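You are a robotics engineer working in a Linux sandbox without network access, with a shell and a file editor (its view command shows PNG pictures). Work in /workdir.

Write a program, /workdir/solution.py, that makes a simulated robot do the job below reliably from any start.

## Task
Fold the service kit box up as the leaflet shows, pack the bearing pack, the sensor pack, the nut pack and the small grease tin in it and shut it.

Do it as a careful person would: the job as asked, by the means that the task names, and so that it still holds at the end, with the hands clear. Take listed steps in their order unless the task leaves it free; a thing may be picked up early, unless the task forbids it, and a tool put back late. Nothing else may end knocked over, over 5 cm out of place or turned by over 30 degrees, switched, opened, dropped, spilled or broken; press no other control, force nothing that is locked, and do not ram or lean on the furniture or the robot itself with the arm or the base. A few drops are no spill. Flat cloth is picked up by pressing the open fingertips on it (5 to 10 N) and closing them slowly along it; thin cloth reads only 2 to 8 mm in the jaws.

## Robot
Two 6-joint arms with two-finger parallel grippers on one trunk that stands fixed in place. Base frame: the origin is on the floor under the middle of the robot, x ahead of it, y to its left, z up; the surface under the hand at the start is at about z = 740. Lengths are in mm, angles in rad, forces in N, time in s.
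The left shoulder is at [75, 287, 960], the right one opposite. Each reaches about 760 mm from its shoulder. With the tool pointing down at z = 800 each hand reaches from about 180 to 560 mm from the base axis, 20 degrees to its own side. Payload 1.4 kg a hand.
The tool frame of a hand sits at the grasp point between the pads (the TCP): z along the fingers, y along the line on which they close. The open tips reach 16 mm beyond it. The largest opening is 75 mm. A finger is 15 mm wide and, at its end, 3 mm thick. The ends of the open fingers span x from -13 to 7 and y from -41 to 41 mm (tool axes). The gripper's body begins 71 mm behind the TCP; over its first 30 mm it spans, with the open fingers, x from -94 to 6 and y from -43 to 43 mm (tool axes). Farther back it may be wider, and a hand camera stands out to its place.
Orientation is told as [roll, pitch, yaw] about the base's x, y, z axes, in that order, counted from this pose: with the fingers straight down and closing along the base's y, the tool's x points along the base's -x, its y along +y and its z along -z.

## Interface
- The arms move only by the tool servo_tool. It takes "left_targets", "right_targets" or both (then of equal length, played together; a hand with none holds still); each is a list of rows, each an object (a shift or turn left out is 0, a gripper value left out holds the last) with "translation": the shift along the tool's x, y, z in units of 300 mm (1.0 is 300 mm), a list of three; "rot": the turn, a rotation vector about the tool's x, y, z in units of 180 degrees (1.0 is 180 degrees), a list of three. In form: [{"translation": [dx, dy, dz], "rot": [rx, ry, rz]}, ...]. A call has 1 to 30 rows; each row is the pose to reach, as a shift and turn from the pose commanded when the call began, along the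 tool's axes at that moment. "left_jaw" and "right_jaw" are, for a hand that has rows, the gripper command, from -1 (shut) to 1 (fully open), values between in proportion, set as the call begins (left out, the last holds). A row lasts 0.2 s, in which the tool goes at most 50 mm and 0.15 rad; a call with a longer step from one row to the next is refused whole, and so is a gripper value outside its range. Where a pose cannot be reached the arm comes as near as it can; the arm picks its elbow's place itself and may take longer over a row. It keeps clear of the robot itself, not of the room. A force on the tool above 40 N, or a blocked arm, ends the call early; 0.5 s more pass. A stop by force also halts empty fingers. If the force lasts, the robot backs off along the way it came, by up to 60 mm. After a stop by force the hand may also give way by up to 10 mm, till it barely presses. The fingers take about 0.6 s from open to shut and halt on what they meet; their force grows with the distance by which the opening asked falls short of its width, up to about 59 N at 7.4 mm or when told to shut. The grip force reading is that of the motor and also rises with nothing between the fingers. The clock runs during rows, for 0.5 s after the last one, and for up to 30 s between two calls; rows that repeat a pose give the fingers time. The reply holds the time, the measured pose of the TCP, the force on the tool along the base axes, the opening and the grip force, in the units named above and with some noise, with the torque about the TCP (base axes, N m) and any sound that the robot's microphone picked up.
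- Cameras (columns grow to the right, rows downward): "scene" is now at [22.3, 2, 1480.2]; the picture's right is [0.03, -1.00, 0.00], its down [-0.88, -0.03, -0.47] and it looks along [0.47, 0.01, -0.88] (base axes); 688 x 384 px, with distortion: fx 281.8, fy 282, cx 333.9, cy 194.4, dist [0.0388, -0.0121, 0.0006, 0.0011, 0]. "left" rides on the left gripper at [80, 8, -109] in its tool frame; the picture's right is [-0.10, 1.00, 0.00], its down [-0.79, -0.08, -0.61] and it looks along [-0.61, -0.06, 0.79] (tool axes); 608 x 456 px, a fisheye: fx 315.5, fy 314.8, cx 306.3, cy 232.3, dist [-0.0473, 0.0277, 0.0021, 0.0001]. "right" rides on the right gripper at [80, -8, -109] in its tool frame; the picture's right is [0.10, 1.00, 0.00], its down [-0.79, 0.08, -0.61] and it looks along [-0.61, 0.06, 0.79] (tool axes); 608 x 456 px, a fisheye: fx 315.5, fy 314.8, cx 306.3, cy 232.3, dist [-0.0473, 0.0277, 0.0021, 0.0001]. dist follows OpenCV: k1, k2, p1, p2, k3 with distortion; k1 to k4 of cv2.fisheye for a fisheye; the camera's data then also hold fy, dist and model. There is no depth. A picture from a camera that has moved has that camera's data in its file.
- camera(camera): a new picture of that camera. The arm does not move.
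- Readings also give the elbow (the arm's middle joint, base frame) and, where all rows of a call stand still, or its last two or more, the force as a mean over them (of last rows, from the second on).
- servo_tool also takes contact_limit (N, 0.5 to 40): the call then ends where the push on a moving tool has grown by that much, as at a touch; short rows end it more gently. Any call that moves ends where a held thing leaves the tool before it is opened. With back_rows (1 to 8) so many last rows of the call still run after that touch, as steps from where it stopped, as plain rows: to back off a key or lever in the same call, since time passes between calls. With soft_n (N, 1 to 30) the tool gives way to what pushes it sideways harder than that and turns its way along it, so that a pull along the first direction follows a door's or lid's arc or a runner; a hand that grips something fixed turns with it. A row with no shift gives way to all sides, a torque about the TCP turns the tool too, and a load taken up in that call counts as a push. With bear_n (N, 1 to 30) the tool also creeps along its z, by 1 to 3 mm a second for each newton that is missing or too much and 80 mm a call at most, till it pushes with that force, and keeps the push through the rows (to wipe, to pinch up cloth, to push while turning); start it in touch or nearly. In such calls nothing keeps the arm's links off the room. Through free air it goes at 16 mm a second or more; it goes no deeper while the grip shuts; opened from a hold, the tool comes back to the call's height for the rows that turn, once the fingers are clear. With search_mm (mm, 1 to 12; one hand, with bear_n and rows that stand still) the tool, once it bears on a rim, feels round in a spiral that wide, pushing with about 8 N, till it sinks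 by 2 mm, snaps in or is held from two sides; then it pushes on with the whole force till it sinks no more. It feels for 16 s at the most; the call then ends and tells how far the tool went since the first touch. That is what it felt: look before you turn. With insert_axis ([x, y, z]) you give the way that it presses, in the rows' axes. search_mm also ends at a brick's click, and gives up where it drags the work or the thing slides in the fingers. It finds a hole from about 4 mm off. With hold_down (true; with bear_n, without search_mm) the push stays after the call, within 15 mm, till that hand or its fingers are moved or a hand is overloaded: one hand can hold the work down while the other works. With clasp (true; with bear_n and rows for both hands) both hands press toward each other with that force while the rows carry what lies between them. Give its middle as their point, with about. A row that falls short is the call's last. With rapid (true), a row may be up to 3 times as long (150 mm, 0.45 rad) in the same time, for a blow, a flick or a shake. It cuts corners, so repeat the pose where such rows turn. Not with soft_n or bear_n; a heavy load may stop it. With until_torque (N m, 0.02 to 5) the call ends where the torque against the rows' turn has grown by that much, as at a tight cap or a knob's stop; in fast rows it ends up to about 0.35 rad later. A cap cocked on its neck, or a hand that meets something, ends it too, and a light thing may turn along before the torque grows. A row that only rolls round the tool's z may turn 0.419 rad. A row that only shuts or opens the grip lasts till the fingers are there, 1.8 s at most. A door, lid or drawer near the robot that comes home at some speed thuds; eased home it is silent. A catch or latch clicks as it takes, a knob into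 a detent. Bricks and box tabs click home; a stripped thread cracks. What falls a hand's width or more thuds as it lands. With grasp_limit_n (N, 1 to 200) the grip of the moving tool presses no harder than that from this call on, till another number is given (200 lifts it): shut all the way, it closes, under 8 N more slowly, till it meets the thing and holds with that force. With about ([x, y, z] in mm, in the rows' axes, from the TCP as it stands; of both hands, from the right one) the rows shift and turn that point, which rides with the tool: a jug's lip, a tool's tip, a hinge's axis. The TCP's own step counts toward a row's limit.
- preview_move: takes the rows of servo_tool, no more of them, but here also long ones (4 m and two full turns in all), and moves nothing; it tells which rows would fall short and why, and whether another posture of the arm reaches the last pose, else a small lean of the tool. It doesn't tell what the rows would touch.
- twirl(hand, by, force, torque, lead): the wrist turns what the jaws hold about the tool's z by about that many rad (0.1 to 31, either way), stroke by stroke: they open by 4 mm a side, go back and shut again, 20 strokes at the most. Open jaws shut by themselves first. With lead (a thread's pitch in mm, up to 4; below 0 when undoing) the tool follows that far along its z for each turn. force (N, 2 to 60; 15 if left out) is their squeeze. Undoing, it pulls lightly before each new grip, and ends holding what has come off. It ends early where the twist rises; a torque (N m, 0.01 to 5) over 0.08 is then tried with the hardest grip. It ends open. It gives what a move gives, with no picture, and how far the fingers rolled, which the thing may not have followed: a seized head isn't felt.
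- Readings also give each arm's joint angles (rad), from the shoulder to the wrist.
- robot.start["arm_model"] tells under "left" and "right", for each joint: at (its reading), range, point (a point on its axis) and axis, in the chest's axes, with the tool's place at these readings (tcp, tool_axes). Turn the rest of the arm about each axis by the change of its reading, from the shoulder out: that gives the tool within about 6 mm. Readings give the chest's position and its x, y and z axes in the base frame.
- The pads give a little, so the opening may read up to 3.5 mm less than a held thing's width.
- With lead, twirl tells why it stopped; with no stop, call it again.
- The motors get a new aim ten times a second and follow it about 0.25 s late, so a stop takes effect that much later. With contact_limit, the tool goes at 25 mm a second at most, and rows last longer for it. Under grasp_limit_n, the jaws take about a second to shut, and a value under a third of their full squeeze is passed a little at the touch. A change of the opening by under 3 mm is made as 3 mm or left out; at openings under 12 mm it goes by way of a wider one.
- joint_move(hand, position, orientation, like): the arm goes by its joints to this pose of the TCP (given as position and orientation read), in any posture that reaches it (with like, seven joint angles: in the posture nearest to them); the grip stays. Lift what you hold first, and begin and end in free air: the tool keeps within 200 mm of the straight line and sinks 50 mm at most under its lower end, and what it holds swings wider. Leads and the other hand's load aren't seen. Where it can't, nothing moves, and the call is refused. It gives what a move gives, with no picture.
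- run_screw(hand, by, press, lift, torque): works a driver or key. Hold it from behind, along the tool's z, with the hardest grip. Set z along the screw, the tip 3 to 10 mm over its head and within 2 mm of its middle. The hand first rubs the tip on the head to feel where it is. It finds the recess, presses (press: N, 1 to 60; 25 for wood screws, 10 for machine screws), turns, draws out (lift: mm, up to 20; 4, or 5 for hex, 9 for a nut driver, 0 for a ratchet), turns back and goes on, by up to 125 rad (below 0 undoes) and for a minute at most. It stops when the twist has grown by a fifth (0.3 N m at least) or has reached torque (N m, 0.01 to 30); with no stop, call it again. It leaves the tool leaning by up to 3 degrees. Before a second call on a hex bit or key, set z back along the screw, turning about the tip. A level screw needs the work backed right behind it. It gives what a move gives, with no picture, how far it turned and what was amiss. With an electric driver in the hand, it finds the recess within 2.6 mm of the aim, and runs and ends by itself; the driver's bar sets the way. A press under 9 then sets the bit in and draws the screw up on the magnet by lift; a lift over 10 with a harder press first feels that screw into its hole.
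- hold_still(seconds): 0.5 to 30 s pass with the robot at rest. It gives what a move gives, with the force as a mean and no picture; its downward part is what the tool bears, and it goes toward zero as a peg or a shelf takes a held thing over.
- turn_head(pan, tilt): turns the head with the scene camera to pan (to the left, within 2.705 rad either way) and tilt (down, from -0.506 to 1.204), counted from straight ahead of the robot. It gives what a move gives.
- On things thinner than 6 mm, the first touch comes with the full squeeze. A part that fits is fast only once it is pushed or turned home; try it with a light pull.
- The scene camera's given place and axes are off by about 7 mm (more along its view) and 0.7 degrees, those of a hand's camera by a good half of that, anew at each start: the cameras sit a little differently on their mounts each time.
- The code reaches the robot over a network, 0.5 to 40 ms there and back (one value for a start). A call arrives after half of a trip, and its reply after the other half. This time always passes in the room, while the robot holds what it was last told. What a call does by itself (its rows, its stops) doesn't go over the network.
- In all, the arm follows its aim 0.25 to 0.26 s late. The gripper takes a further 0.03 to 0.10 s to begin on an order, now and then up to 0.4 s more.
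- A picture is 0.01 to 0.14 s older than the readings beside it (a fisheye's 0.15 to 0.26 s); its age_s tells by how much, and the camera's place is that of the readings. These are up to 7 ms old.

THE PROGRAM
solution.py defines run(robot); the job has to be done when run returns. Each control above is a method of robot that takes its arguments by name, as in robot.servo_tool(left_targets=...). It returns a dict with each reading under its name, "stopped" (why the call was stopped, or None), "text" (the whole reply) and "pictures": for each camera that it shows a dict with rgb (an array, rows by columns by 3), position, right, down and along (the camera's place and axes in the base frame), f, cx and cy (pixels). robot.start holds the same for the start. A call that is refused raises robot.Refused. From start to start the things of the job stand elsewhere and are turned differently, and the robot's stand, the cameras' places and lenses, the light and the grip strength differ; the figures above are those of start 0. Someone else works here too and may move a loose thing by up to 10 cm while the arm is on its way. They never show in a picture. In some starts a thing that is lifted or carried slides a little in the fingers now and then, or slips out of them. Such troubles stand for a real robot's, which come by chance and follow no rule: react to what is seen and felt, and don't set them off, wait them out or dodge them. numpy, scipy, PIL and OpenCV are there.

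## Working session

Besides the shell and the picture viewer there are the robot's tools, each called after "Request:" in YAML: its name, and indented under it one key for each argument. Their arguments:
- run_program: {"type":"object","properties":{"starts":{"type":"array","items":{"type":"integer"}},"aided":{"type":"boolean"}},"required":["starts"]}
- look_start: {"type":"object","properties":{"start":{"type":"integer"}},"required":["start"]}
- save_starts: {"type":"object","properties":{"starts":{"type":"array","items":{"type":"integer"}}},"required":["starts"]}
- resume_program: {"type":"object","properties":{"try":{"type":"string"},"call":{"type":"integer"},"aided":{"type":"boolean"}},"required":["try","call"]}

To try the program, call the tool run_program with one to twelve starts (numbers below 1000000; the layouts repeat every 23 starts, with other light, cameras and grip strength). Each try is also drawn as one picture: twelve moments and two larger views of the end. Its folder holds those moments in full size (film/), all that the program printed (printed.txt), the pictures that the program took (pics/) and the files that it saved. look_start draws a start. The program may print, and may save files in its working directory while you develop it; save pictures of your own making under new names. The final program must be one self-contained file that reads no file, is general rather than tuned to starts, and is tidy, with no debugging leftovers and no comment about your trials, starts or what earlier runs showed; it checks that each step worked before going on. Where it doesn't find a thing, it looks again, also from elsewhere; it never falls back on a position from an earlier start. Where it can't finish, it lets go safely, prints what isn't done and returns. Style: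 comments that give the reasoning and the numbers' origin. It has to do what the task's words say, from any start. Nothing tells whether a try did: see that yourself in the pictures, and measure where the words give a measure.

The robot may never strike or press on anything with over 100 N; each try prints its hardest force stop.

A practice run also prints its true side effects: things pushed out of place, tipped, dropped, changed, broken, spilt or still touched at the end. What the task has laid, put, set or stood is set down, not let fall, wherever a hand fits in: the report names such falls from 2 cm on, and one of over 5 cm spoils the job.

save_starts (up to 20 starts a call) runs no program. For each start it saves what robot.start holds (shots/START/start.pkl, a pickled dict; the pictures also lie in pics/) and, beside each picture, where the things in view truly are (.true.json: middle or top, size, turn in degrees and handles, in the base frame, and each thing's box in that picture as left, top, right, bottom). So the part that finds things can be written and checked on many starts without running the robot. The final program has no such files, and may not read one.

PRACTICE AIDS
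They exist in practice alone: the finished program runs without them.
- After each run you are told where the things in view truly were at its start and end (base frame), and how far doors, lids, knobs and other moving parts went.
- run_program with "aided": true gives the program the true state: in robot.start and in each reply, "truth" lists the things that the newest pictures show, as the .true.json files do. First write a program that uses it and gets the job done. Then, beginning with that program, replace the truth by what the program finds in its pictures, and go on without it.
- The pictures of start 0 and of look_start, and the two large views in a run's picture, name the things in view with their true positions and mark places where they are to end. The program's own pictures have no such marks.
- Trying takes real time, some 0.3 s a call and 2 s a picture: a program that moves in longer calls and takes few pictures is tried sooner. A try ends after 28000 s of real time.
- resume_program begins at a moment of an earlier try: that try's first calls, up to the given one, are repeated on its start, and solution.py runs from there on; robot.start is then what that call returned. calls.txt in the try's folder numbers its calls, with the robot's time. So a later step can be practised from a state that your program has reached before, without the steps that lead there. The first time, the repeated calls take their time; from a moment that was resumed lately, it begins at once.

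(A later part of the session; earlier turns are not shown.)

```bash
cd /workdir; cat src/c_arms.py src/d_space.py
```

```text
# ---------------------------------------------------------------- moving the arms
# The joints are springs with friction. To exert a force, the aim is set off by the joints' give under it,
# and to get where it is told, each joint is aimed beyond its goal by the play that friction leaves.

STIFFNESS = np.array([80, 80, 80, 10, 10, 10.0])               # N m / rad, from lag against force readings
PLAY = np.array([0.004, 0.009, 0.008, 0.006, 0.004, 0.006])     # rad, from lag in free air
AIM_LOW, AIM_HIGH = Q_LOW - (0, 0, 0.1, 0, 0, 0) + 0.005, Q_HIGH - 0.005
ROW_TIME = 0.2


class Key:
    """A pose of a hand, with the force that it is to exert at a point of the tool."""

    def __init__(self, pose, force=(0, 0, 0), point=(0, 0, TIP)):
        self.pose, self.force, self.point = pose, np.asarray(force, float), np.asarray(point, float)

    def pushing(self, force):
        return Key(self.pose, force, self.point)

    def shifted(self, shift):
        return Key(frame(shift) @ self.pose, (0, 0, 0), self.point)


def key_at(base, place, R, point=(0, 0, TIP), force=(0, 0, 0)):
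    """The key that has a point of the tool at a place; place, R and force are in the frame `base`."""
    return Key(base @ frame(np.asarray(place, float) - R @ point, R), turn(base, force), point)


def short_rows(paths):
    """The poses that follow the first one of each path, with more between them where needed: a row may be 50 mm and 0.15 rad long."""
    rows = {hand: [] for hand in paths}
    for legs in zip(*(zip(poses, poses[1:]) for poses in paths.values())):
        count = int((np.array([separation(a, b) for a, b in legs]) / (48, 0.145)).max()) + 1
        for hand, (a, b) in zip(paths, legs):
            rows[hand] += [blend(a, b, (i + 1) / count) for i in range(count)]
    return rows


class Arms:
    def __init__(self, robot, errors):
        self.robot, self.errors, self.reply = robot, errors, robot.start
        self.carrying, self.clicks = False, 0
        self.command, self.goal, self.play, self.trim, self.key = {}, {}, {}, {}, {}
        self.jaw = {hand: self.opening(hand) for hand in HANDS}
        for hand in HANDS:
            self.restart(hand)

    def restart(self, hand):
        """Go on from where the hand stands, as the robot does after a call that ended early."""
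        self.command[hand] = read_pose(self.reply, hand)
        self.goal[hand], self.play[hand], self.trim[hand] = self.joints(hand), np.zeros(6), np.zeros(6)
        self.key[hand] = Key(self.pose(hand))

    def joints(self, hand):
        return solve(hand, read_pose(self.reply, hand))[0]

    def pose(self, hand):
        return true_pose(hand, self.joints(hand), self.errors(hand))

    def opening(self, hand):
        return self.reply[hand + "_opening"]

    def joints_for(self, hand, pose):
        return motor_angles(hand, pose, self.errors(hand))

    def aim(self, hand):
        """The key that the hand was last led to, by what is now known of the arm's errors."""
        return Key(true_pose(hand, self.goal[hand], self.errors(hand)), self.key[hand].force, self.key[hand].point)

    def move(self, speed=80, spin=40, jaws=None, grip=None, rest=1, **paths):
        """Lead hands through lists of keys, in step, at so many mm and degrees a second."""
        paths = {hand: [self.aim(hand)] + (keys if isinstance(keys, list) else [keys]) for hand, keys in paths.items()}
        rows = {hand: [] for hand in paths}
        for i in range(max(len(keys) for keys in paths.values()) - 1):
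            legs = {hand: (keys[min(i, len(keys) - 1)], keys[min(i + 1, len(keys) - 1)]) for hand, keys in paths.items()}
            count = 1
            for a, b in legs.values():
                way = np.linalg.norm(apply(a.pose, b.point) - apply(b.pose, b.point))
                angle = np.degrees(separation(a.pose, b.pose)[1])
                # Forces change by 4 N a row at most, so that nothing is struck.
                count = max(count, way / (speed * ROW_TIME), angle / (spin * ROW_TIME), np.linalg.norm(a.force - b.force) / 4)
            for hand, (a, b) in legs.items():
                for s in np.linspace(0, 1, int(np.ceil(count)) + 1)[1:]:
                    q, room = self.joints_for(hand, blend(a.pose, b.pose, s, b.point))
                    if room < 0:
                        raise Trouble(f"a pose is out of the {hand} arm's reach")
                    torques = (1 - s) * joint_torques(hand, q, a.force, a.point) + s * joint_torques(hand, q, b.force, b.point)
                    rows[hand].append((q, torques / STIFFNESS + self.trim[hand]))
        for hand, keys in paths.items():
            self.key[hand] = keys[-1]
        return self.play_rows(rows, jaws, grip, rest)

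    def lag(self, hand):
        key = self.key[hand]
        return apply(key.pose, key.point) - apply(self.pose(hand), key.point)

    def settle(self, hand, tries=3):
        """Aim past the key by what the hand lags behind it, so that it gets there against friction and light loads."""
        for _ in range(tries):
            if np.linalg.norm(self.lag(hand)) < 1:
                break
            self.trim[hand] = np.clip(self.trim[hand] + 0.8 * (self.goal[hand] - self.joints(hand)), -10 * PLAY - 0.03, 10 * PLAY + 0.03)
            self.move(**{hand: self.key[hand]})

    def move_joints(self, hand, path, jaws=None):
        """Go through free air along a line of joint angles."""
        rows = []
        for a, b in zip([self.goal[hand]] + path[:-1], path):
            count = int(max(abs(b - a).max() / 0.1, separation(forward(hand, a), forward(hand, b))[0] / 32)) + 1
            rows += [(a + (b - a) * s, np.zeros(6)) for s in np.linspace(0, 1, count + 1)[1:]]
        self.key[hand], self.trim[hand] = Key(true_pose(hand, path[-1], self.errors(hand))), np.zeros(6)
        return self.play_rows({hand: rows}, jaws, None, 2)

    def play_rows(self, rows, jaws, grip, rest):
        """Send rows of (joint angles, give); True if they ran to their end."""
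        aims = {hand: [self.command[hand]] for hand in rows}
        for hand, steps in rows.items():
            for q, give in steps + steps[-1:] * rest:
                self.play[hand] = np.clip(self.play[hand] + 3 * (q - self.goal[hand]), -PLAY, PLAY)
                self.goal[hand] = q
                aims[hand].append(forward(hand, np.clip(q + self.play[hand] + give, AIM_LOW, AIM_HIGH)))
        extras = {} if grip is None else {"grasp_limit_n": grip}
        for hand, opening in (jaws or {}).items():
            extras[hand + "_jaw"], self.jaw[hand] = min(opening / 37.5 - 1, 1.0), opening
        aims = short_rows(aims)
        while any(aims.values()):
            for hand, poses in aims.items():
                steps = [inverse(self.command[hand]) @ T for T in poses[:30]]
                extras[hand + "_targets"] = [{"translation": (T[:3, 3] / 300).tolist(), "rot": (rotvec(T[:3, :3]) / np.pi).tolist()}
                                             for T in steps]
                self.command[hand] = poses[:30][-1]
            self.take(self.robot.servo_tool(**extras))
            extras, stop = {}, self.reply["stopped"] or ""
            if "left the tool" in stop and not self.carrying:
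                # Card slides in the fingers by design. The stop has let both arms go slack: take up their forces and go on.
                row = re.search(r"row (\d+)", stop)
                row = max(int(row.group(1)) - 1, 0) if row else len(steps) - 1
                count = len(aims[hand])
                for hand in HANDS:
                    poses = aims.get(hand, [self.command[hand]] * count)[row:]
                    self.command[hand] = read_pose(self.reply, hand)
                    aims[hand] = [blend(self.command[hand], poses[0], s) for s in (0, 0.25, 0.5, 0.75)] + poses
                aims = short_rows(aims)
            elif stop or any("reach" in name for name in self.reply):
                print("STOP", stop, [self.reply[k] for k in self.reply if "reach" in k])  # DEV
                for hand in HANDS if stop else rows:
                    self.restart(hand)
                return False
            else:
                aims = {hand: poses[30:] for hand, poses in aims.items()}
        return True

    def take(self, reply):
        self.reply = reply
        self.clicks += str(reply.get("heard")).count("click")
        if reply.get("heard"): print("heard", reply["heard"])  # DEV

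    def wait(self, seconds):
        self.take(self.robot.hold_still(seconds=seconds))


# ---------------------------------------------------------------- keeping clear

class Step:
    """A key of a hand, with its opening, the box as it then is, and the panels that its fingers may touch.

    The hand gets there at `speed` (mm/s) and `spin` (degrees/s), and stays for `hold` seconds. With `grip` (N) the
    fingers shut on the way; `opening` then is the width that they are expected to stop at. Along `steer` the key's
    force is only a guess, to be corrected by where the hand gets to.
    """

    def __init__(self, key, opening, box, touching=(), speed=60, spin=35, grip=None, hold=0, steer=None, exact=False):
        self.key, self.opening, self.box, self.touching = key, opening, box, list(touching)
        self.speed, self.spin, self.grip, self.hold, self.steer, self.exact = speed, spin, grip, hold, steer, exact


def drawn_out(step, way, box=None):
    """The step that has the fingers drawn back along their length."""
    return Step(step.key.shifted(-way * step.key.pose[:3, 2]), step.opening, box or step.box)


def self_clearance(balls, other):
    """The gap beyond what the robot itself insists on: 30 mm to its trunk, 22 between the hands, 62 between the links."""
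    least = trunk_gap(balls) - 30
    if other is None:
        return least
    return min(least, ball_gap(*(b + (b > 30) * (0, 0, 0, 20) for b in (balls, other))) - 22)


class Space:
    def __init__(self, arms, eyes):
        self.arms, self.eyes = arms, eyes
        self.grip = dict.fromkeys(HANDS, 200)
        self.chance = np.random.default_rng(0)

    def body(self, hand):
        return arm_balls(hand, self.arms.goal[hand], self.arms.opening(hand))

    def clearance(self, hand, q, pose, opening, box, touching=(), other=None):
        """The least gap between an arm and all else, beyond the margin that each thing needs."""
        balls = arm_balls(hand, q, opening)
        least = self_clearance(balls, other)
        tool = hand_balls(hand, opening)
        balls[:len(tool)] = place_balls(pose, tool)
        fingers = 2 * len(FINGER)
        gaps = np.vstack([box.gaps(balls), balls[:, 2] - balls[:, 3] - TABLE, self.eyes.other_gaps(balls)])
        gaps[np.append(among(touching), ["table" in touching, False]), :len(tool) if "body" in touching else fingers] = np.inf
        return min(least, gaps[:, :fingers].min() - 2, gaps[:, fingers:].min() - 8)

    def postures(self, hand, key):
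        """The motor angles for a key, those that are aimed at to get its force, and the room to the limits."""
        q, room = self.arms.joints_for(hand, key.pose)
        if room < 0 or not key.force.any():
            return q, q, room
        aim = q + joint_torques(hand, q, key.force, key.point) / STIFFNESS
        return q, aim, min(room, joint_room(aim) + 0.04, 0.5 - abs(aim - q).max())

    def ease(self, hand, steps, other=None, at_least=0):
        """How comfortably a hand can do these steps: 0 just about, 45 at best; None if worse than at_least."""
        joints, reach, clear = [], 25, 20
        for step in steps:
            q, aim, room = self.postures(hand, step.key)
            reach = min(reach, 100 * room - 4)
            if reach < 0 or reach + clear < at_least or (joints and abs(q - joints[-1][0]).max() > 2):
                return None
            joints.append((q, aim))
        for (q, aim), step in zip(joints, steps):
            clear = min(clear, self.clearance(hand, q, step.key.pose, step.opening, step.box, step.touching, other))
            if aim is not q:
                # The robot judges its own body's safety by the aim.
                clear = min(clear, self_clearance(arm_balls(hand, aim, step.opening), other))
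            if clear < 0 or reach + clear < at_least:
                return None
        return reach + clear

    def choose(self, hand, options, plan, other=None, merit=-np.inf):
        """Of the options (cost, arguments of plan), the best one's steps, arguments and merit; None if none has this merit."""
        best = None
        for cost, arguments in sorted(options, key=lambda option: option[0]):
            if 45 - cost <= merit:
                break
            steps = plan(*arguments)
            ease = self.ease(hand, steps, other, merit + cost)
            if ease is not None:
                merit = ease - cost
                best = steps, arguments, merit
        return best

    def swept(self, hand, steps):
        return np.vstack([arm_balls(hand, q, step.opening) for step in steps
                          for q in self.postures(hand, step.key)[:1 + step.key.force.any()]])

    def route(self, hand, goal, opening):
        """Joint angles that lead clear of everything to the goal: straight, or by two trees that grow together."""
        start, other, errors = self.arms.goal[hand], self.body(OTHER[hand]), self.eyes.errors(hand)

        def gap(q):
            return self.clearance(hand, q, true_pose(hand, q, errors), opening, self.eyes.box, (), other)

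        ends = [(q, gap(q)) for q in (start, goal)]

        def free(a, b):
            for s in self.chance.permutation(np.linspace(0, 1, int(abs(b - a).max() / 0.04) + 2)):
                q = a + (b - a) * s
                # The margin is 15 mm, but only grows slowly from what the two ends have.
                if gap(q) < min(15, *(clear - 2 + 15 * abs(q - end).max() for end, clear in ends)):
                    return False
            return True

        trees = [[start]], [[goal]]
        for attempt in range(400):
            first, second = trees[attempt % 2], trees[1 - attempt % 2]
            if attempt:
                lift = self.chance.uniform(0, 0.5) * np.array([0, -1, 0, 1, 0, 0])
                q = first[0][0] + (second[0][0] - first[0][0]) * self.chance.uniform(0, 0.6) + lift
                q = np.clip(q + self.chance.normal(0, 0.05 + attempt / 400, 6), Q_LOW + 0.05, Q_HIGH - 0.05)
                branch = min(first, key=lambda path: np.linalg.norm(path[-1] - q))
                if not free(branch[-1], q):
                    continue
                first.append(branch + [q])
            for branch in sorted(second, key=lambda path: np.linalg.norm(path[-1] - first[-1][-1]))[:2]:
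                if free(first[-1][-1], branch[-1]):
                    path = (first[-1] + branch[::-1])[::-1 if attempt % 2 else 1]
                    short = [0]
                    while short[-1] < len(path) - 1:
                        short.append(next(i for i in range(len(path) - 1, 0, -1)
                                          if i == short[-1] + 1 or free(path[short[-1]], path[i])))
                    return [path[i] for i in short[1:]]
        raise Trouble(f"the {hand} arm finds no free way")

    def travel(self, hand, pose, opening):
        """Take a hand through free air to a pose."""
        for _ in range(3):
            goal, room = self.arms.joints_for(hand, pose)
            if room < 0:
                raise Trouble(f"a pose is out of the {hand} arm's reach")
            path = self.route(hand, goal, max(opening, self.arms.opening(hand)))
            if self.arms.move_joints(hand, path, {hand: opening} if opening != self.arms.jaw[hand] else None):
                return
        raise Trouble(f"the {hand} arm is stopped on its way")

    def approach(self, hand, plan, arguments):
        """Go to where a plan begins and look: gives its steps for the box as the hand's own camera sees it."""
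        before = self.eyes.box
        first = plan(before, *arguments)[0]
        self.travel(hand, first.key.pose, first.opening)
        self.eyes.glance(hand)
        shift, angle = separation(before.base, self.eyes.box.base)
        bend = max(abs(before.angles[name] - self.eyes.box.angles[name]) for name in CREASES)
        if self.eyes.lost or shift > 15 or angle > 0.1 or bend > 15:
            raise Trouble("the box is not as it was")
        return plan(self.eyes.box, *arguments)

    def withdraw(self, hand, way=55):
        """Stop pressing, let go, and draw the fingers out along their length, or else upward."""
        key = self.arms.aim(hand).pushing((0, 0, 0))
        holds = self.arms.jaw[hand] < self.arms.opening(hand) - 1.5
        self.arms.move(jaws={hand: min(self.arms.opening(hand) + 16, 75)} if holds else None, rest=4 if holds else 0, **{hand: key})
        for shift in (-way * key.pose[:3, 2], way * UP, way * unit(shoulder(hand) + 300 * UP - key.pose[:3, 3])):
            if self.arms.joints_for(hand, key.shifted(shift).pose)[1] > 0.02:
                return self.arms.move(**{hand: key.shifted(shift)})

    def perform(self, hand, steps):
        """Do steps, as many as may be in one move; True if none was stopped."""
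        keys, extra = [], 0.0
        for step, following in zip(steps, steps[1:] + [None]):
            if step.steer is not None:
                extra = self.steer(hand, step, extra)
                continue
            keys.append(step.key)
            jaw = 0 if step.grip else step.opening
            grip = step.grip or 200              # 200 N lifts the limit
            changes = abs(jaw - self.arms.jaw[hand]) > 1 or grip != self.grip[hand]
            if not VERBOSE and not changes and not step.hold and not step.exact and following and following.steer is None and (following.speed, following.spin, following.grip) == (step.speed, step.spin, step.grip) \
                    and (step.grip or following.opening == step.opening):
                continue
            self.grip[hand] = grip
            if not self.arms.move(step.speed, step.spin, {hand: jaw} if changes else None, grip if changes else None,
                                  (7 if step.grip else 3) if changes else 1, **{hand: keys}):
                return False
            keys = []
            if VERBOSE: self.eyes.note(f"step {steps.index(step)}", hand)  # DEV
            if step.exact:
                self.arms.settle(hand)
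                if VERBOSE: self.eyes.note("exact", hand)  # DEV
            if step.hold:
                self.arms.wait(step.hold)
                self.eyes.note("held", hand)  # DEV
        return True

    def steer(self, hand, step, extra):
        """Push with the step's force and `extra` newtons more; return the extra that it truly needs."""
        key, guess = step.key, step.key.force @ step.steer
        for pause in [0] + [step.hold / 3] * 3 * (step.hold > 0):
            self.arms.move(step.speed, step.spin, rest=1 + int(pause / ROW_TIME), **{hand: key.pushing(key.force + extra * step.steer)})
            lag = self.arms.lag(hand) @ step.steer
            give = 1000 * (joint_torques(hand, self.arms.goal[hand], step.steer, key.point) ** 2 / STIFFNESS).sum()
            if len(VERBOSE) > 1: self.eyes.note(f"steer {guess:.1f}{extra:+.1f} lag {lag:.1f} give {give:.1f}", hand)  # DEV
            extra = np.clip(extra + 0.7 * lag / max(give, 1), -guess, guess + 2)
        return extra

    def view(self, hand, target, wanted):
        """Bring a hand's camera to look at a point along about this direction; False if it cannot."""
        lens, now = self.eyes.belief.mount[hand][:3, 3], self.arms.pose(hand)
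        gaze = unit((-0.35, 0, 0.94))          # in the tool's frame: just above the fingers in the picture

        def plan(R, distance):
            return [Step(Key(frame(target - R @ (lens + distance * gaze), R)), 75, self.eyes.box)]

        options = [(np.degrees(np.arccos(np.clip(R @ gaze @ unit(wanted), -1, 1))) / 1.5 + 4 * separation(now, frame(R=R))[1] + (distance - 290) / 12,
                    (R, distance)) for _, R in leanings(np.eye(4), UP, 0) for distance in (290, 370, 470)]
        choice = self.choose(hand, options, plan)
        if choice is not None:
            self.make_room(hand, choice[0])
            self.travel(hand, choice[0][0].key.pose, 75)
        return choice is not None

    def make_room(self, hand, steps):
        if self_clearance(self.body(OTHER[hand]), self.swept(hand, steps[::2] + steps[-1:])) < 15:
            self.park(OTHER[hand])

    def park(self, hand):
        """Out to its own side, where it hides nothing from the head's camera and leaves the other arm room."""
        self.travel(hand, frame((300, -470 * SIGN[hand], 1000), axes(-UP, (-1, 0.6 * SIGN[hand], 0))), self.arms.jaw[hand])


def leanings(base, towards, tilt):
    """Tool orientations with their cost; free of cost is leaning the fingers by `tilt` degrees along `towards`."""
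    wanted = unit(towards) * sin(tilt) - UP * cos(tilt)
    options = []
    for lean, count in ((0, 1), (15, 6), (30, 12), (45, 12)):
        for around in np.arange(count) * 360 / count:
            z = np.array([sin(lean) * cos(around), sin(lean) * sin(around), -cos(lean)])
            cost = np.degrees(np.arccos(np.clip(z @ wanted, -1, 1))) / 3
            options += [(cost, base[:3, :3] @ axes(z, (cos(roll), sin(roll), 0))) for roll in range(0, 360, 45)]
    return options
```

```bash
cd /workdir; cat src/e1_picture.py src/e2_belief.py src/e3_things.py
```

```text
# ---------------------------------------------------------------- pictures
# Colours are told apart by their hue: log(red / green) and log(blue / green), which shade leaves alone.
# Each picture is first balanced so that the table has the colour below; the hues were measured that way.

TABLE_COLOUR = np.array([90.0, 150.0, 117.0])
HUES = {"table": (-0.51, -0.25), "card": (0.15, -0.32), "bearing pack": (-0.43, 0.48), "sensor pack": (0.01, -0.02),
        "nut pack": (0.85, -0.11), "small grease tin": (0.15, -1.0)}


def sample(image, uv):
    """The image's values at these pixel positions; 0 outside it."""
    flat = np.clip(uv, -9, 9999).astype(np.float32).reshape(-1, uv.shape[-2], 2)
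    return cv2.remap(image.astype(np.float32, copy=False), flat, None, cv2.INTER_LINEAR).reshape(uv.shape[:-1] + image.shape[2:])


def hue_of(rgb):
    return np.log(rgb[..., ::2] / rgb[..., 1:2])


def table_colour(rgb):
    """The commonest green in a picture; None if there is too little of it."""
    pixels = rgb[::3, ::3].reshape(-1, 3)
    hue = hue_of(pixels)
    green = (hue[:, 0] < -0.3) & (hue[:, 1] < 0.05) & (pixels[:, 1] > 70)
    if green.sum() < 400:
        return None
    green &= np.linalg.norm(hue - np.median(hue[green], 0), axis=1) < 0.15
    return np.median(pixels[green], 0)


class Picture:
    def __init__(self, camera, data, usual_table):
        self.camera, self.data = camera, data
        self.reported = frame(data["position"], axes(data["along"], data["right"]))
        self.pose = self.reported                  # where the camera is believed to have been
        self.matrix = np.array([[data["f"], 0, data["cx"]], [0, data["fy"], data["cy"]], [0, 0, 1]])
        self.fisheye, self.dist = data["model"] == "fisheye", np.array(data["dist"], float)
        rgb = cv2.GaussianBlur(data["rgb"].astype(np.float32), (0, 0), 0.8) + 1
        self.table = table_colour(rgb)
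        if self.table is None:
            self.table = usual_table
        self.rgb = rgb * (TABLE_COLOUR / self.table).astype(np.float32)
        self.hue, self.light = hue_of(self.rgb), self.rgb.max(2)
        # Closing the mask fills the dark flutes in the cut edges.
        self.card = cv2.morphologyEx((self.has_hue("card", 0.18) & (self.light > 50)).astype(np.uint8), cv2.MORPH_CLOSE, np.ones((3, 3))) > 0
        # Edges, from 0 to 1: steps in red of 7 to 20 percent within a few pixels. The card's own grain stays below that.
        step = cv2.morphologyEx(np.log(self.rgb[..., 0]), cv2.MORPH_GRADIENT, np.ones((3, 3)))
        self.edges = cv2.GaussianBlur(cv2.dilate(np.clip((step - 0.07) / 0.12, 0, 1), np.ones((3, 3))), (0, 0), 1)
        # The grippers are nearly black; what lies behind them is unknown.
        dark = (self.light < 80) & ~self.card & ~(self.has_hue("table", 0.17) & (self.light > 50))
        dark = cv2.morphologyEx(dark.astype(np.uint8), cv2.MORPH_OPEN, np.ones((5, 5)))
        self.seen = 1 - cv2.dilate(dark, np.ones((7, 7)))

    def has_hue(self, name, within):
        return ((self.hue - np.float32(HUES[name])) ** 2).sum(2) < within ** 2

    def project(self, points, pose=None):
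        x, y, z = np.moveaxis(apply(inverse(self.pose if pose is None else pose), points), -1, 0)
        k = self.dist
        if self.fisheye:
            r = np.hypot(x, y) + 1e-9
            angle = np.arctan2(r, z)
            a2 = angle ** 2
            scale = angle * (1 + a2 * (k[0] + a2 * (k[1] + a2 * (k[2] + a2 * k[3])))) / r
            u, v = x * scale, y * scale
        else:
            x, y = x / np.maximum(z, 1), y / np.maximum(z, 1)
            r2 = np.minimum(x * x + y * y, 3)
            scale = 1 + r2 * (k[0] + r2 * (k[1] + r2 * k[4]))
            u, v = x * scale + 2 * k[2] * x * y + k[3] * (r2 + 2 * x * x), y * scale + k[2] * (r2 + 2 * y * y) + 2 * k[3] * x * y
        return np.stack([u, v], -1) * self.matrix.diagonal()[:2] + self.matrix[:2, 2]

    def rays(self, uv):
        undistort = cv2.fisheye.undistortPoints if self.fisheye else cv2.undistortPoints
        xy = undistort(uv.astype(float)[:, None], self.matrix, self.dist)[:, 0]
        rays = np.column_stack([xy, np.ones(len(xy))])
        return turn(self.pose, rays / np.linalg.norm(rays, axis=1)[:, None])

    def hide(self, balls):
        """Mark what the arms may cover as unknown. Balls close to the camera are its own dark gripper."""
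        local = apply(inverse(self.pose), balls[:, :3])
        distances = np.linalg.norm(local, axis=1)
        for (u, v), radius, distance, depth in zip(self.project(balls[:, :3]), balls[:, 3], distances, local[:, 2]):
            if depth > 0.3 * distance and radius > 20 and distance > 3 * radius:
                size = self.data["f"] * (radius + 14) / (distance if self.fisheye else depth ** 1.5 / distance ** 0.5)
                cv2.circle(self.seen, (int(u), int(v)), int(size), 0, -1)


def best_of(score, start, spans, counts, rounds=3):
    """Grid search that closes in: score takes rows of parameters. Gives the best row and its score."""
    best, spans = np.array(start, float), np.array(spans, float)
    for _ in range(rounds):
        grid = np.stack(np.meshgrid(*(np.linspace(-s, s, n) for s, n in zip(spans, counts))), -1).reshape(-1, len(spans)) + best
        scores = np.concatenate([score(grid[i:i + 2000]) for i in range(0, len(grid), 2000)])
        best, spans, counts = grid[scores.argmax()], 2 * spans / (np.array(counts) - 1), [7] * len(spans)
    return best, scores.max()


def camera_mount(picture, tool, opening):
    """Where a hand's camera sits in the tool's frame: as reported, but shifted so that the fingers' outline fits."""
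    outline = np.array([(6, 15.3, -30), (6, 8.8, -15), (6, 5.3, 0), (6, 2.7, 16), (6, 0, 16), (-5.3, 0, 16), (-19.1, 0, 0), (-28.6, 0, -15)])
    outline = np.vstack([np.linspace(a, b, 8)[1:-1] for a, b in zip(outline, outline[1:])]) + (0, opening / 2, 0)
    points, mount = np.vstack([outline, outline[::-1] * (1, -1, 1)]), inverse(tool) @ picture.reported
    along = np.gradient(picture.project(points, mount).reshape(-1, 6, 2), axis=1).reshape(-1, 2)
    outward = along[:, ::-1] * (-1, 1) / np.linalg.norm(along, axis=1)[:, None]
    light = np.minimum(picture.light, 130)

    def contrast(shifts, gap):
        uv = picture.project(points - shifts[:, None], mount)
        return (sample(light, uv + gap * outward) - sample(light, uv - gap * outward)).mean(1)

    shift = best_of(lambda shifts: contrast(shifts, 3), (0, 0, 0), (14, 10, 14), (19, 15, 19), 1)[0]
    return frame(best_of(lambda shifts: contrast(shifts, 1), shift, (3, 3, 3), (9, 9, 9))[0]) @ mount


# ---------------------------------------------------------------- what the pictures tell of the box and the arms
# One Kalman filter holds the errors of both arms and of the head's camera, the box's place and its creases'
# angles. Its measurements are the places where the box's outline shows against something that is not card.

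ERRORS = {"left": slice(0, 24), "right": slice(24, 48), "scene": slice(48, 54)}
PLACE, ANGLES = slice(54, 57), slice(57, 71)
# An arm's errors: joint offsets and sag in hundredths of a rad (per N m), then nudges of its stand and of its tool.
ARM_MEAN = np.concatenate([np.zeros(6), (0, 0.1, 0.1, 1.2, 1.2, 0), np.zeros(12)])
ARM_SPREAD = np.array([1.5, 2.5, 2.5, 5, 3, 5, 0, 0.15, 0.3, 0.6, 0.6, 0.5, 9, 6, 4, 2.5, 2.5, 2.5, 1, 1, 1, 1.5, 1.5, 1.5])
SCENE_SPREAD = np.array([7, 7, 11, 2.5, 2.5, 2.5])
FAMILIES = np.array([among(with_children(name)) for name in CREASES]).T


def rim_points():
    """Points every 7 mm along all panels' rims: the panel's number, the point and the outward direction."""
    rows = []
    for i, panel in enumerate(PANELS.values()):
        for a, b, normal in zip(panel.outline, np.roll(panel.outline, -1, 0), panel.normals):
            count = int(np.linalg.norm(b - a) / 7)
            rows += [(i, *(a + (b - a) * (k + 0.5) / count), CARD / 2, *normal, 0) for k in range(count)]
    rows = np.array(rows)
    return rows[:, 0].astype(int), rows[:, 1:4], rows[:, 4:]


RIM_PANEL, RIM_POINT, RIM_OUTWARD = rim_points()
RIM_CUT = ((RIM_POINT + RIM_OUTWARD)[:, :2] @ NORMALS - OFFSETS).max(2).min(0) > 0          # not a crease


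def placed_rims(box):
    """Where the rims' points are, with their outward directions and their panels' normals."""
    frames = np.array([box.frames[name] for name in PANELS])[RIM_PANEL]
    points, outward = (np.einsum("nij,nj->ni", frames[:, :3, :3], v) for v in (RIM_POINT, RIM_OUTWARD))
    return points + frames[:, :3, 3], outward, frames[:, :3, 2]


def dots(a, b):
    return (a * b).sum(-1, keepdims=True)


def units(vectors):
    return vectors / (np.linalg.norm(vectors, axis=-1, keepdims=True) + 1e-12)


def outline(box, picture, doubts):
    """The points of the box's outline in a picture: their panels, places, and outward directions across the view.

    Left out are the panels beyond a crease in doubt, and all that they may cover.
    """
    (points, outward, face), eye = placed_rims(box), picture.pose[:3, 3]
    view = points - eye
    # Where the rim itself shows, the outline is its far edge.
    points = points + face * CARD / 2 * np.sign(dots(view, face)) * -np.sign(dots(view, outward))
    across_view = units(np.cross(np.cross(face, outward), view))
    facing = dots(across_view, outward)
    across_view *= np.sign(facing)
    beyond = points + across_view * (3 + 3 * np.linalg.norm(view, axis=1)[:, None] / picture.data["f"])
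    rays = units(beyond - eye)
    free = np.isinf(box.hits(eye, rays)).all(0) & (abs(facing[:, 0]) > 0.08)
    for name, (_, spread) in doubts.items():
        free &= ~among(with_children(name))[RIM_PANEL]
        for angle in np.clip(box.angles[name] + np.array([-1.2, -0.6, 0.6, 1.2]) * spread, 0, 180):
            free[free] = np.isinf(box.but({name: angle}).hits(eye, rays[free], with_children(name))).all(0)
    return RIM_PANEL[free], points[free], across_view[free]


def find_edges(picture, uv, normals, spread):
    """Along each normal, how far it is to the likeliest change from card to something else; NaN where none shows."""
    reach = np.clip(3 * spread + 2.5, 0, 60)
    s = np.arange(-np.ceil(reach.max()) - 3, np.ceil(reach.max()) + 3.1, 0.5)
    lines = uv[:, None] + s[:, None] * normals[:, None]
    warmth = sample(picture.rgb @ np.float32([1, -0.5, -0.5]), lines)
    card, seen = sample(picture.card, lines), sample(picture.seen, lines)
    fall = warmth[:, 4:-8] - warmth[:, 8:-4]
    peak = (fall >= np.roll(fall, 1, 1)) & (fall > np.roll(fall, -1, 1)) & (fall > 10)
    peak &= (card[:, :-12] > 0.5) & (card[:, 12:] < 0.5) & (seen[:, 6:-6] > 0.9) & (abs(s[6:-6]) < reach[:, None])
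    peak[:, [0, -1]] = False
    best = np.where(peak, np.log(np.clip(fall, 1, 30)) - (s[6:-6] / reach[:, None]) ** 2, -9).argmax(1).clip(1, fall.shape[1] - 2)
    before, at, after = (fall[np.arange(len(uv)), best + k] for k in (-1, 0, 1))
    return np.where(peak.any(1), s[6:-6][best] + 0.25 * (after - before) / (2 * at - before - after + 1e-9), np.nan)


class Belief:
    def __init__(self):
        self.mean = np.concatenate([ARM_MEAN, ARM_MEAN, np.zeros(23)])
        self.cover = np.diag(np.concatenate([ARM_SPREAD, ARM_SPREAD, SCENE_SPREAD, np.zeros(3), np.full(14, 0.7)]) ** 2)
        self.mount = {}

    def box(self):
        x, y, yaw = self.mean[PLACE]
        return Shape(on_table(x, y, yaw / 200), dict(zip(CREASES, self.mean[ANGLES])))

    def spreads(self):
        return dict(zip(CREASES, np.sqrt(self.cover.diagonal()[ANGLES])))

    def copy(self):
        twin = Belief()
        twin.mean, twin.cover, twin.mount = self.mean.copy(), self.cover.copy(), self.mount
        return twin

    def assume(self, slots, values, spread):
        """Forget what was known of these entries."""
        self.mean[slots], self.cover[slots], self.cover[:, slots] = values, 0, 0
        self.loosen(slots, spread)

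    def loosen(self, slots, spread):
        slots = np.arange(len(self.mean))[slots]
        self.cover[slots, slots] += np.square(spread)

    def camera(self, picture, mean):
        errors = mean[ERRORS[picture.camera]]
        if picture.camera == "scene":
            return picture.reported @ nudge(errors)
        return true_pose(picture.camera, picture.joints, errors) @ self.mount[picture.camera]

    def motions(self, picture, box):
        """How a unit of each entry moves the box against the camera: rows of (shift at the origin, turn)."""
        rows = np.zeros((len(self.mean), 6))
        for i in np.r_[ERRORS[picture.camera]]:
            change = picture.pose @ inverse(self.camera(picture, self.mean + 0.01 * (np.arange(len(self.mean)) == i)))
            rows[i] = np.append(change[:3, 3], rotvec(change[:3, :3])) / 0.01
        pivots = [(box.base[:3, 3], UP / 200)] + [(C[:3, 3], -np.radians(C[:3, 1])) for C in map(box.crease, CREASES)]
        rows[PLACE.start:ANGLES.stop] = [*np.eye(6)[:2], *(np.append(np.cross(point, axis), axis) for point, axis in pivots)]
        return rows

    def align(self, picture, doubts):
        """Fit the outline to a picture. Gives each point's panel and whether it was found."""
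        prior, cover, floor = self.mean.copy(), self.cover, 0
        picture.pose = self.camera(picture, prior)
        motions = self.motions(picture, self.box())
        for _ in range(6):
            panels, points, outward = outline(self.box(), picture, doubts)
            uv = picture.project(points)
            used = sample(picture.seen, uv) > 0.9 if len(uv) else []
            if np.sum(used) < 8:
                self.mean = prior
                return panels[:0], np.zeros(0, bool)
            panels, points, outward, uv = panels[used], points[used], outward[used], uv[used]
            slopes = np.stack([picture.project(points + 0.1 * step) - uv for step in np.eye(3)], 2) / 0.1
            along = np.einsum("nij,nj->ni", slopes, np.cross(outward, points - picture.pose[:3, 3]))
            normals = units(along[:, ::-1] * (1, -1))
            pull = np.einsum("ni,nij->nj", normals, slopes)
            normals, pull = (v * np.sign(dots(pull, outward)) for v in (normals, pull))
            J = np.column_stack([pull, np.cross(points, pull)]) @ motions.T
            J[:, ANGLES] *= FAMILIES[panels]
            spread = np.maximum(np.sqrt(((J @ cover) * J).sum(1)), floor)
            offsets = find_edges(picture, uv, normals, spread)
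            found = np.isfinite(offsets)
            # An edge is good to half a pixel and the blank's measures to half a mm; five neighbours share their errors.
            noise = np.hypot(0.5, 0.5 * np.linalg.norm(pull[found], axis=1))
            J, wanted = J[found], offsets[found] + J[found] @ (self.mean - prior)
            for softness in (0.6, 0.3, 0.15, 0.08):
                misses = wanted - J @ (self.mean - prior)
                weights = 1 / (5 * noise ** 2) / (1 + (misses / (1.5 * noise + softness * spread[found])) ** 2) ** 2
                cover = np.linalg.solve(np.eye(len(prior)) + self.cover @ (J.T * weights) @ J, self.cover)
                self.mean = prior + cover @ J.T @ (weights * wanted)
            picture.pose, floor = self.camera(picture, self.mean), np.median(spread) / 2.5
        self.cover = (cover + cover.T) / 2
        misses = abs(wanted - J @ (self.mean - prior))
        found[found] = misses < 1 + 2 * noise
        self.misses = misses  # DEV
        return panels, found


def locate(box, pictures, spans, counts):
    """The shift and turn (as in PLACE) that lay the box over most card in these pictures."""
    points = np.vstack([apply(box.frames[name], RIM_POINT[RIM_PANEL == i][::4] - 4 * RIM_OUTWARD[RIM_PANEL == i][::4])
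                        for i, name in enumerate(PANELS)]) - box.base[:3, 3]
    maps = [cv2.GaussianBlur((2.0 * picture.card - 1) * picture.seen, (0, 0), 1.5).astype(np.float32) for picture in pictures]

    def score(rows):
        placed = np.einsum("rij,nj->rni", [rz(yaw / 200) for yaw in rows[:, 2]], points) + (rows * (1, 1, 0))[:, None] + box.base[:3, 3]
        return sum(sample(image, picture.project(placed)).mean(1) for image, picture in zip(maps, pictures)) / len(pictures)

    return best_of(score, (0, 0, 0), spans, counts)


def misfit(box, name, angles, picture):
    """How badly each of these angles of a crease explains a picture.

    It is the area (cm2) in which card is wrongly there or missing, and the length (cm) of cut edges that do not
    show, less that of those that do. Only these tell a panel from the card behind it.
    """
    family, eye = with_children(name), picture.pose[:3, 3]
    shapes = [box.but({name: angle}) for angle in angles]
    corners = picture.project(np.vstack([shape.corners(other) for shape in shapes[::3] + shapes[-1:] for other in family]))
    low, high = (np.clip(v, 0, np.array(picture.card.shape[::-1]) - 1).astype(int) for v in (corners.min(0) - 8, corners.max(0) + 8))
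    step = int(np.sqrt(np.prod(high - low) / 4000)) + 1
    v, u = (a.ravel() for a in np.mgrid[low[1]:high[1]:step, low[0]:high[0]:step])
    v, u = (a[picture.seen[v, u] > 0] for a in (v, u))
    if len(u) < 30:
        return np.zeros(len(angles))
    rays, card = picture.rays(np.column_stack([u, v])), picture.card[v, u]
    bare = np.isinf(box.hits(eye, rays, [other for other in PANELS if other not in family])).all(0)
    pixel = np.linalg.norm(box.crease(name)[:3, 3] - eye) / picture.data["f"]          # mm
    own = among(family)[RIM_PANEL]
    drawn = np.zeros(picture.card.shape, np.uint8)

    def edges(shape, chosen):
        points = placed_rims(shape)[0][chosen & RIM_CUT]
        distances = np.linalg.norm(points - eye, axis=1)
        uv = picture.project(points)
        return uv[(shape.hits(eye, units(points - eye)).min(0) > distances - 7) & (sample(picture.seen, uv) > 0.9)]

    # An edge that the other panels account for is no evidence.
    for spot in edges(box, ~own):
        cv2.circle(drawn, tuple(spot.astype(int)), int(5 / pixel) + 1, 1, -1)
    evidence = (0.45 - picture.edges) * (1 - drawn)
    costs = []
    for shape in shapes:
        wrong = np.isinf(shape.hits(eye, rays[bare], family)).all(0) == card[bare]
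        uv = edges(shape, own)
        costs.append((wrong.sum() * (step * pixel / 10) ** 2, 0.7 * sample(evidence, uv).sum() if len(uv) else 0))
    picture.parts = np.array(costs)  # DEV
    return np.sum(costs, 1)


# ---------------------------------------------------------------- the other things

# Width and length, measured in pictures; then the colour channel that stands out, and how far the hue may be off.
ITEMS = {"bearing pack": (40, 66, 2, 0.3), "sensor pack": (36, 70, 2, 0.17), "nut pack": (40, 56, 0, 0.4),
         "small grease tin": (43, 43, 0, 0.45)}
ITEM_HEIGHT = 18.0
LEAFLET_HEIGHT = 290.0

# A map of all that the arms can reach, in cells of 4 mm.
CELL, MAP_CORNER = 4.0, np.array([100.0, -700.0])
MAP = np.stack(np.mgrid[:225, :400], -1) * CELL + MAP_CORNER


def from_above(picture, image, height=0.0):
    return sample(image, picture.project(np.dstack([MAP, np.full(MAP.shape[:2], TABLE + height)])))


def on_map(image, points):
    cells = ((np.asarray(points)[..., :2] - MAP_CORNER) / CELL).clip(0, np.array(MAP.shape[:2]) - 1.01)
    return sample(image, cells[..., ::-1])


def footprint(box):
    cells = np.zeros(MAP.shape[:2], np.uint8)
    for name in PANELS:
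        cv2.fillConvexPoly(cells, np.round((box.corners(name)[:, :2] - MAP_CORNER)[:, ::-1] / CELL).astype(np.int32), 1)
    return cells


def distance_to(cells):
    return cv2.distanceTransform(1 - cells.astype(np.uint8), cv2.DIST_L2, 5).clip(0, 250) * CELL


def patches(cells):
    """The connected parts of a mask, the largest first."""
    count, labels = cv2.connectedComponents(cells.astype(np.uint8))
    return [labels == i for i in np.argsort(-np.bincount(labels.ravel())) if i][:20]


class Item:
    def __init__(self, name):
        self.name, self.pose, self.packed = name, None, False
        self.width, self.length, self.channel, self.tolerance = ITEMS[name]
        self.round = self.width == self.length

    def rim(self, grown):
        """Points round the top's outline, grown by so many mm."""
        half = np.array([self.width, self.length]) / 2
        if self.round:
            xy = np.array([(cos(a), sin(a)) for a in range(0, 360, 15)]) * (half + grown)
        else:
            xy = np.array([p for s in (1, -1) for t in np.linspace(-0.8, 0.8, 6)
                           for p in ((s * (half[0] + grown), t * half[1]), (t * half[0], s * (half[1] + grown)))])
        return np.column_stack([xy, np.full(len(xy), ITEM_HEIGHT)])

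    def turned_like(self, other):
        """Its pose, of all that look alike the one that is turned most like another."""
        turns = range(0, 360, 2 if self.round else 180)
        return min((self.pose @ frame(R=rz(np.radians(angle))) for angle in turns), key=lambda pose: separation(pose, other)[1])

    def gaps(self, balls):
        p = apply(inverse(self.pose), balls[:, :3])
        beside = (np.linalg.norm(p[:, :2], axis=1) - self.width / 2 if self.round else
                  np.linalg.norm(np.maximum(abs(p[:, :2]) - (self.width / 2, self.length / 2), 0), axis=1))
        return np.hypot(np.maximum(beside, 0), np.maximum(p[:, 2] - ITEM_HEIGHT, 0)) - balls[:, 3]

    def find(self, picture, allowed, height=0.0):
        """Where this item lies in a picture, in the allowed cells of the map and at this height; None if it is not seen well."""
        own = (picture.has_hue(self.name, self.tolerance) & (picture.light > (170 if "sensor" in self.name else 110) - 10 * height)).astype(np.float32)
        above = from_above(picture, own, height + ITEM_HEIGHT)
        blobs = (cv2.GaussianBlur(above, (0, 0), 3) - cv2.GaussianBlur(above, (0, 0), 9)) * allowed
        inside = self.rim(-6)
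        # The label covers the middle of a pack.
        inside = inside if self.round else inside[abs(inside[:, 1]) > 16]
        channel = picture.rgb[..., self.channel].copy()

        def mean_at(image, points, rows):
            placed = np.einsum("rij,nj->rni", [rz(yaw) for yaw in rows[:, 2]], points) + (rows * (1, 1, 0) + (0, 0, TABLE + height))[:, None]
            return sample(image, picture.project(placed)).mean(1)

        def cover(rows):
            return mean_at(own, inside, rows) - mean_at(own, self.rim(6), rows) / 2 - mean_at(own, self.rim(20), rows)

        def contrast(rows):
            return cover(rows) + (mean_at(channel, self.rim(-2), rows) - mean_at(channel, self.rim(2), rows)) / 50

        found = []
        for _ in range(4):
            peak = MAP[np.unravel_index(blobs.argmax(), blobs.shape)]
            if blobs.max() > 0.1:
                found.append(best_of(cover, (*peak, 0), (24, 24, 1.44), (9, 9, 12), 2))
            blobs[np.linalg.norm(MAP - peak, axis=2) < 40] = 0
        found = [entry for entry in found if mean_at(picture.seen, self.rim(0), entry[0][None])[0] > 0.7]
        place, score = max(found, key=lambda entry: entry[1], default=(None, 0))
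        return raised(on_table(*best_of(contrast, place, (8, 8, 0.3), (9, 9, 9))[0]), height) if score > 0.55 else None
```

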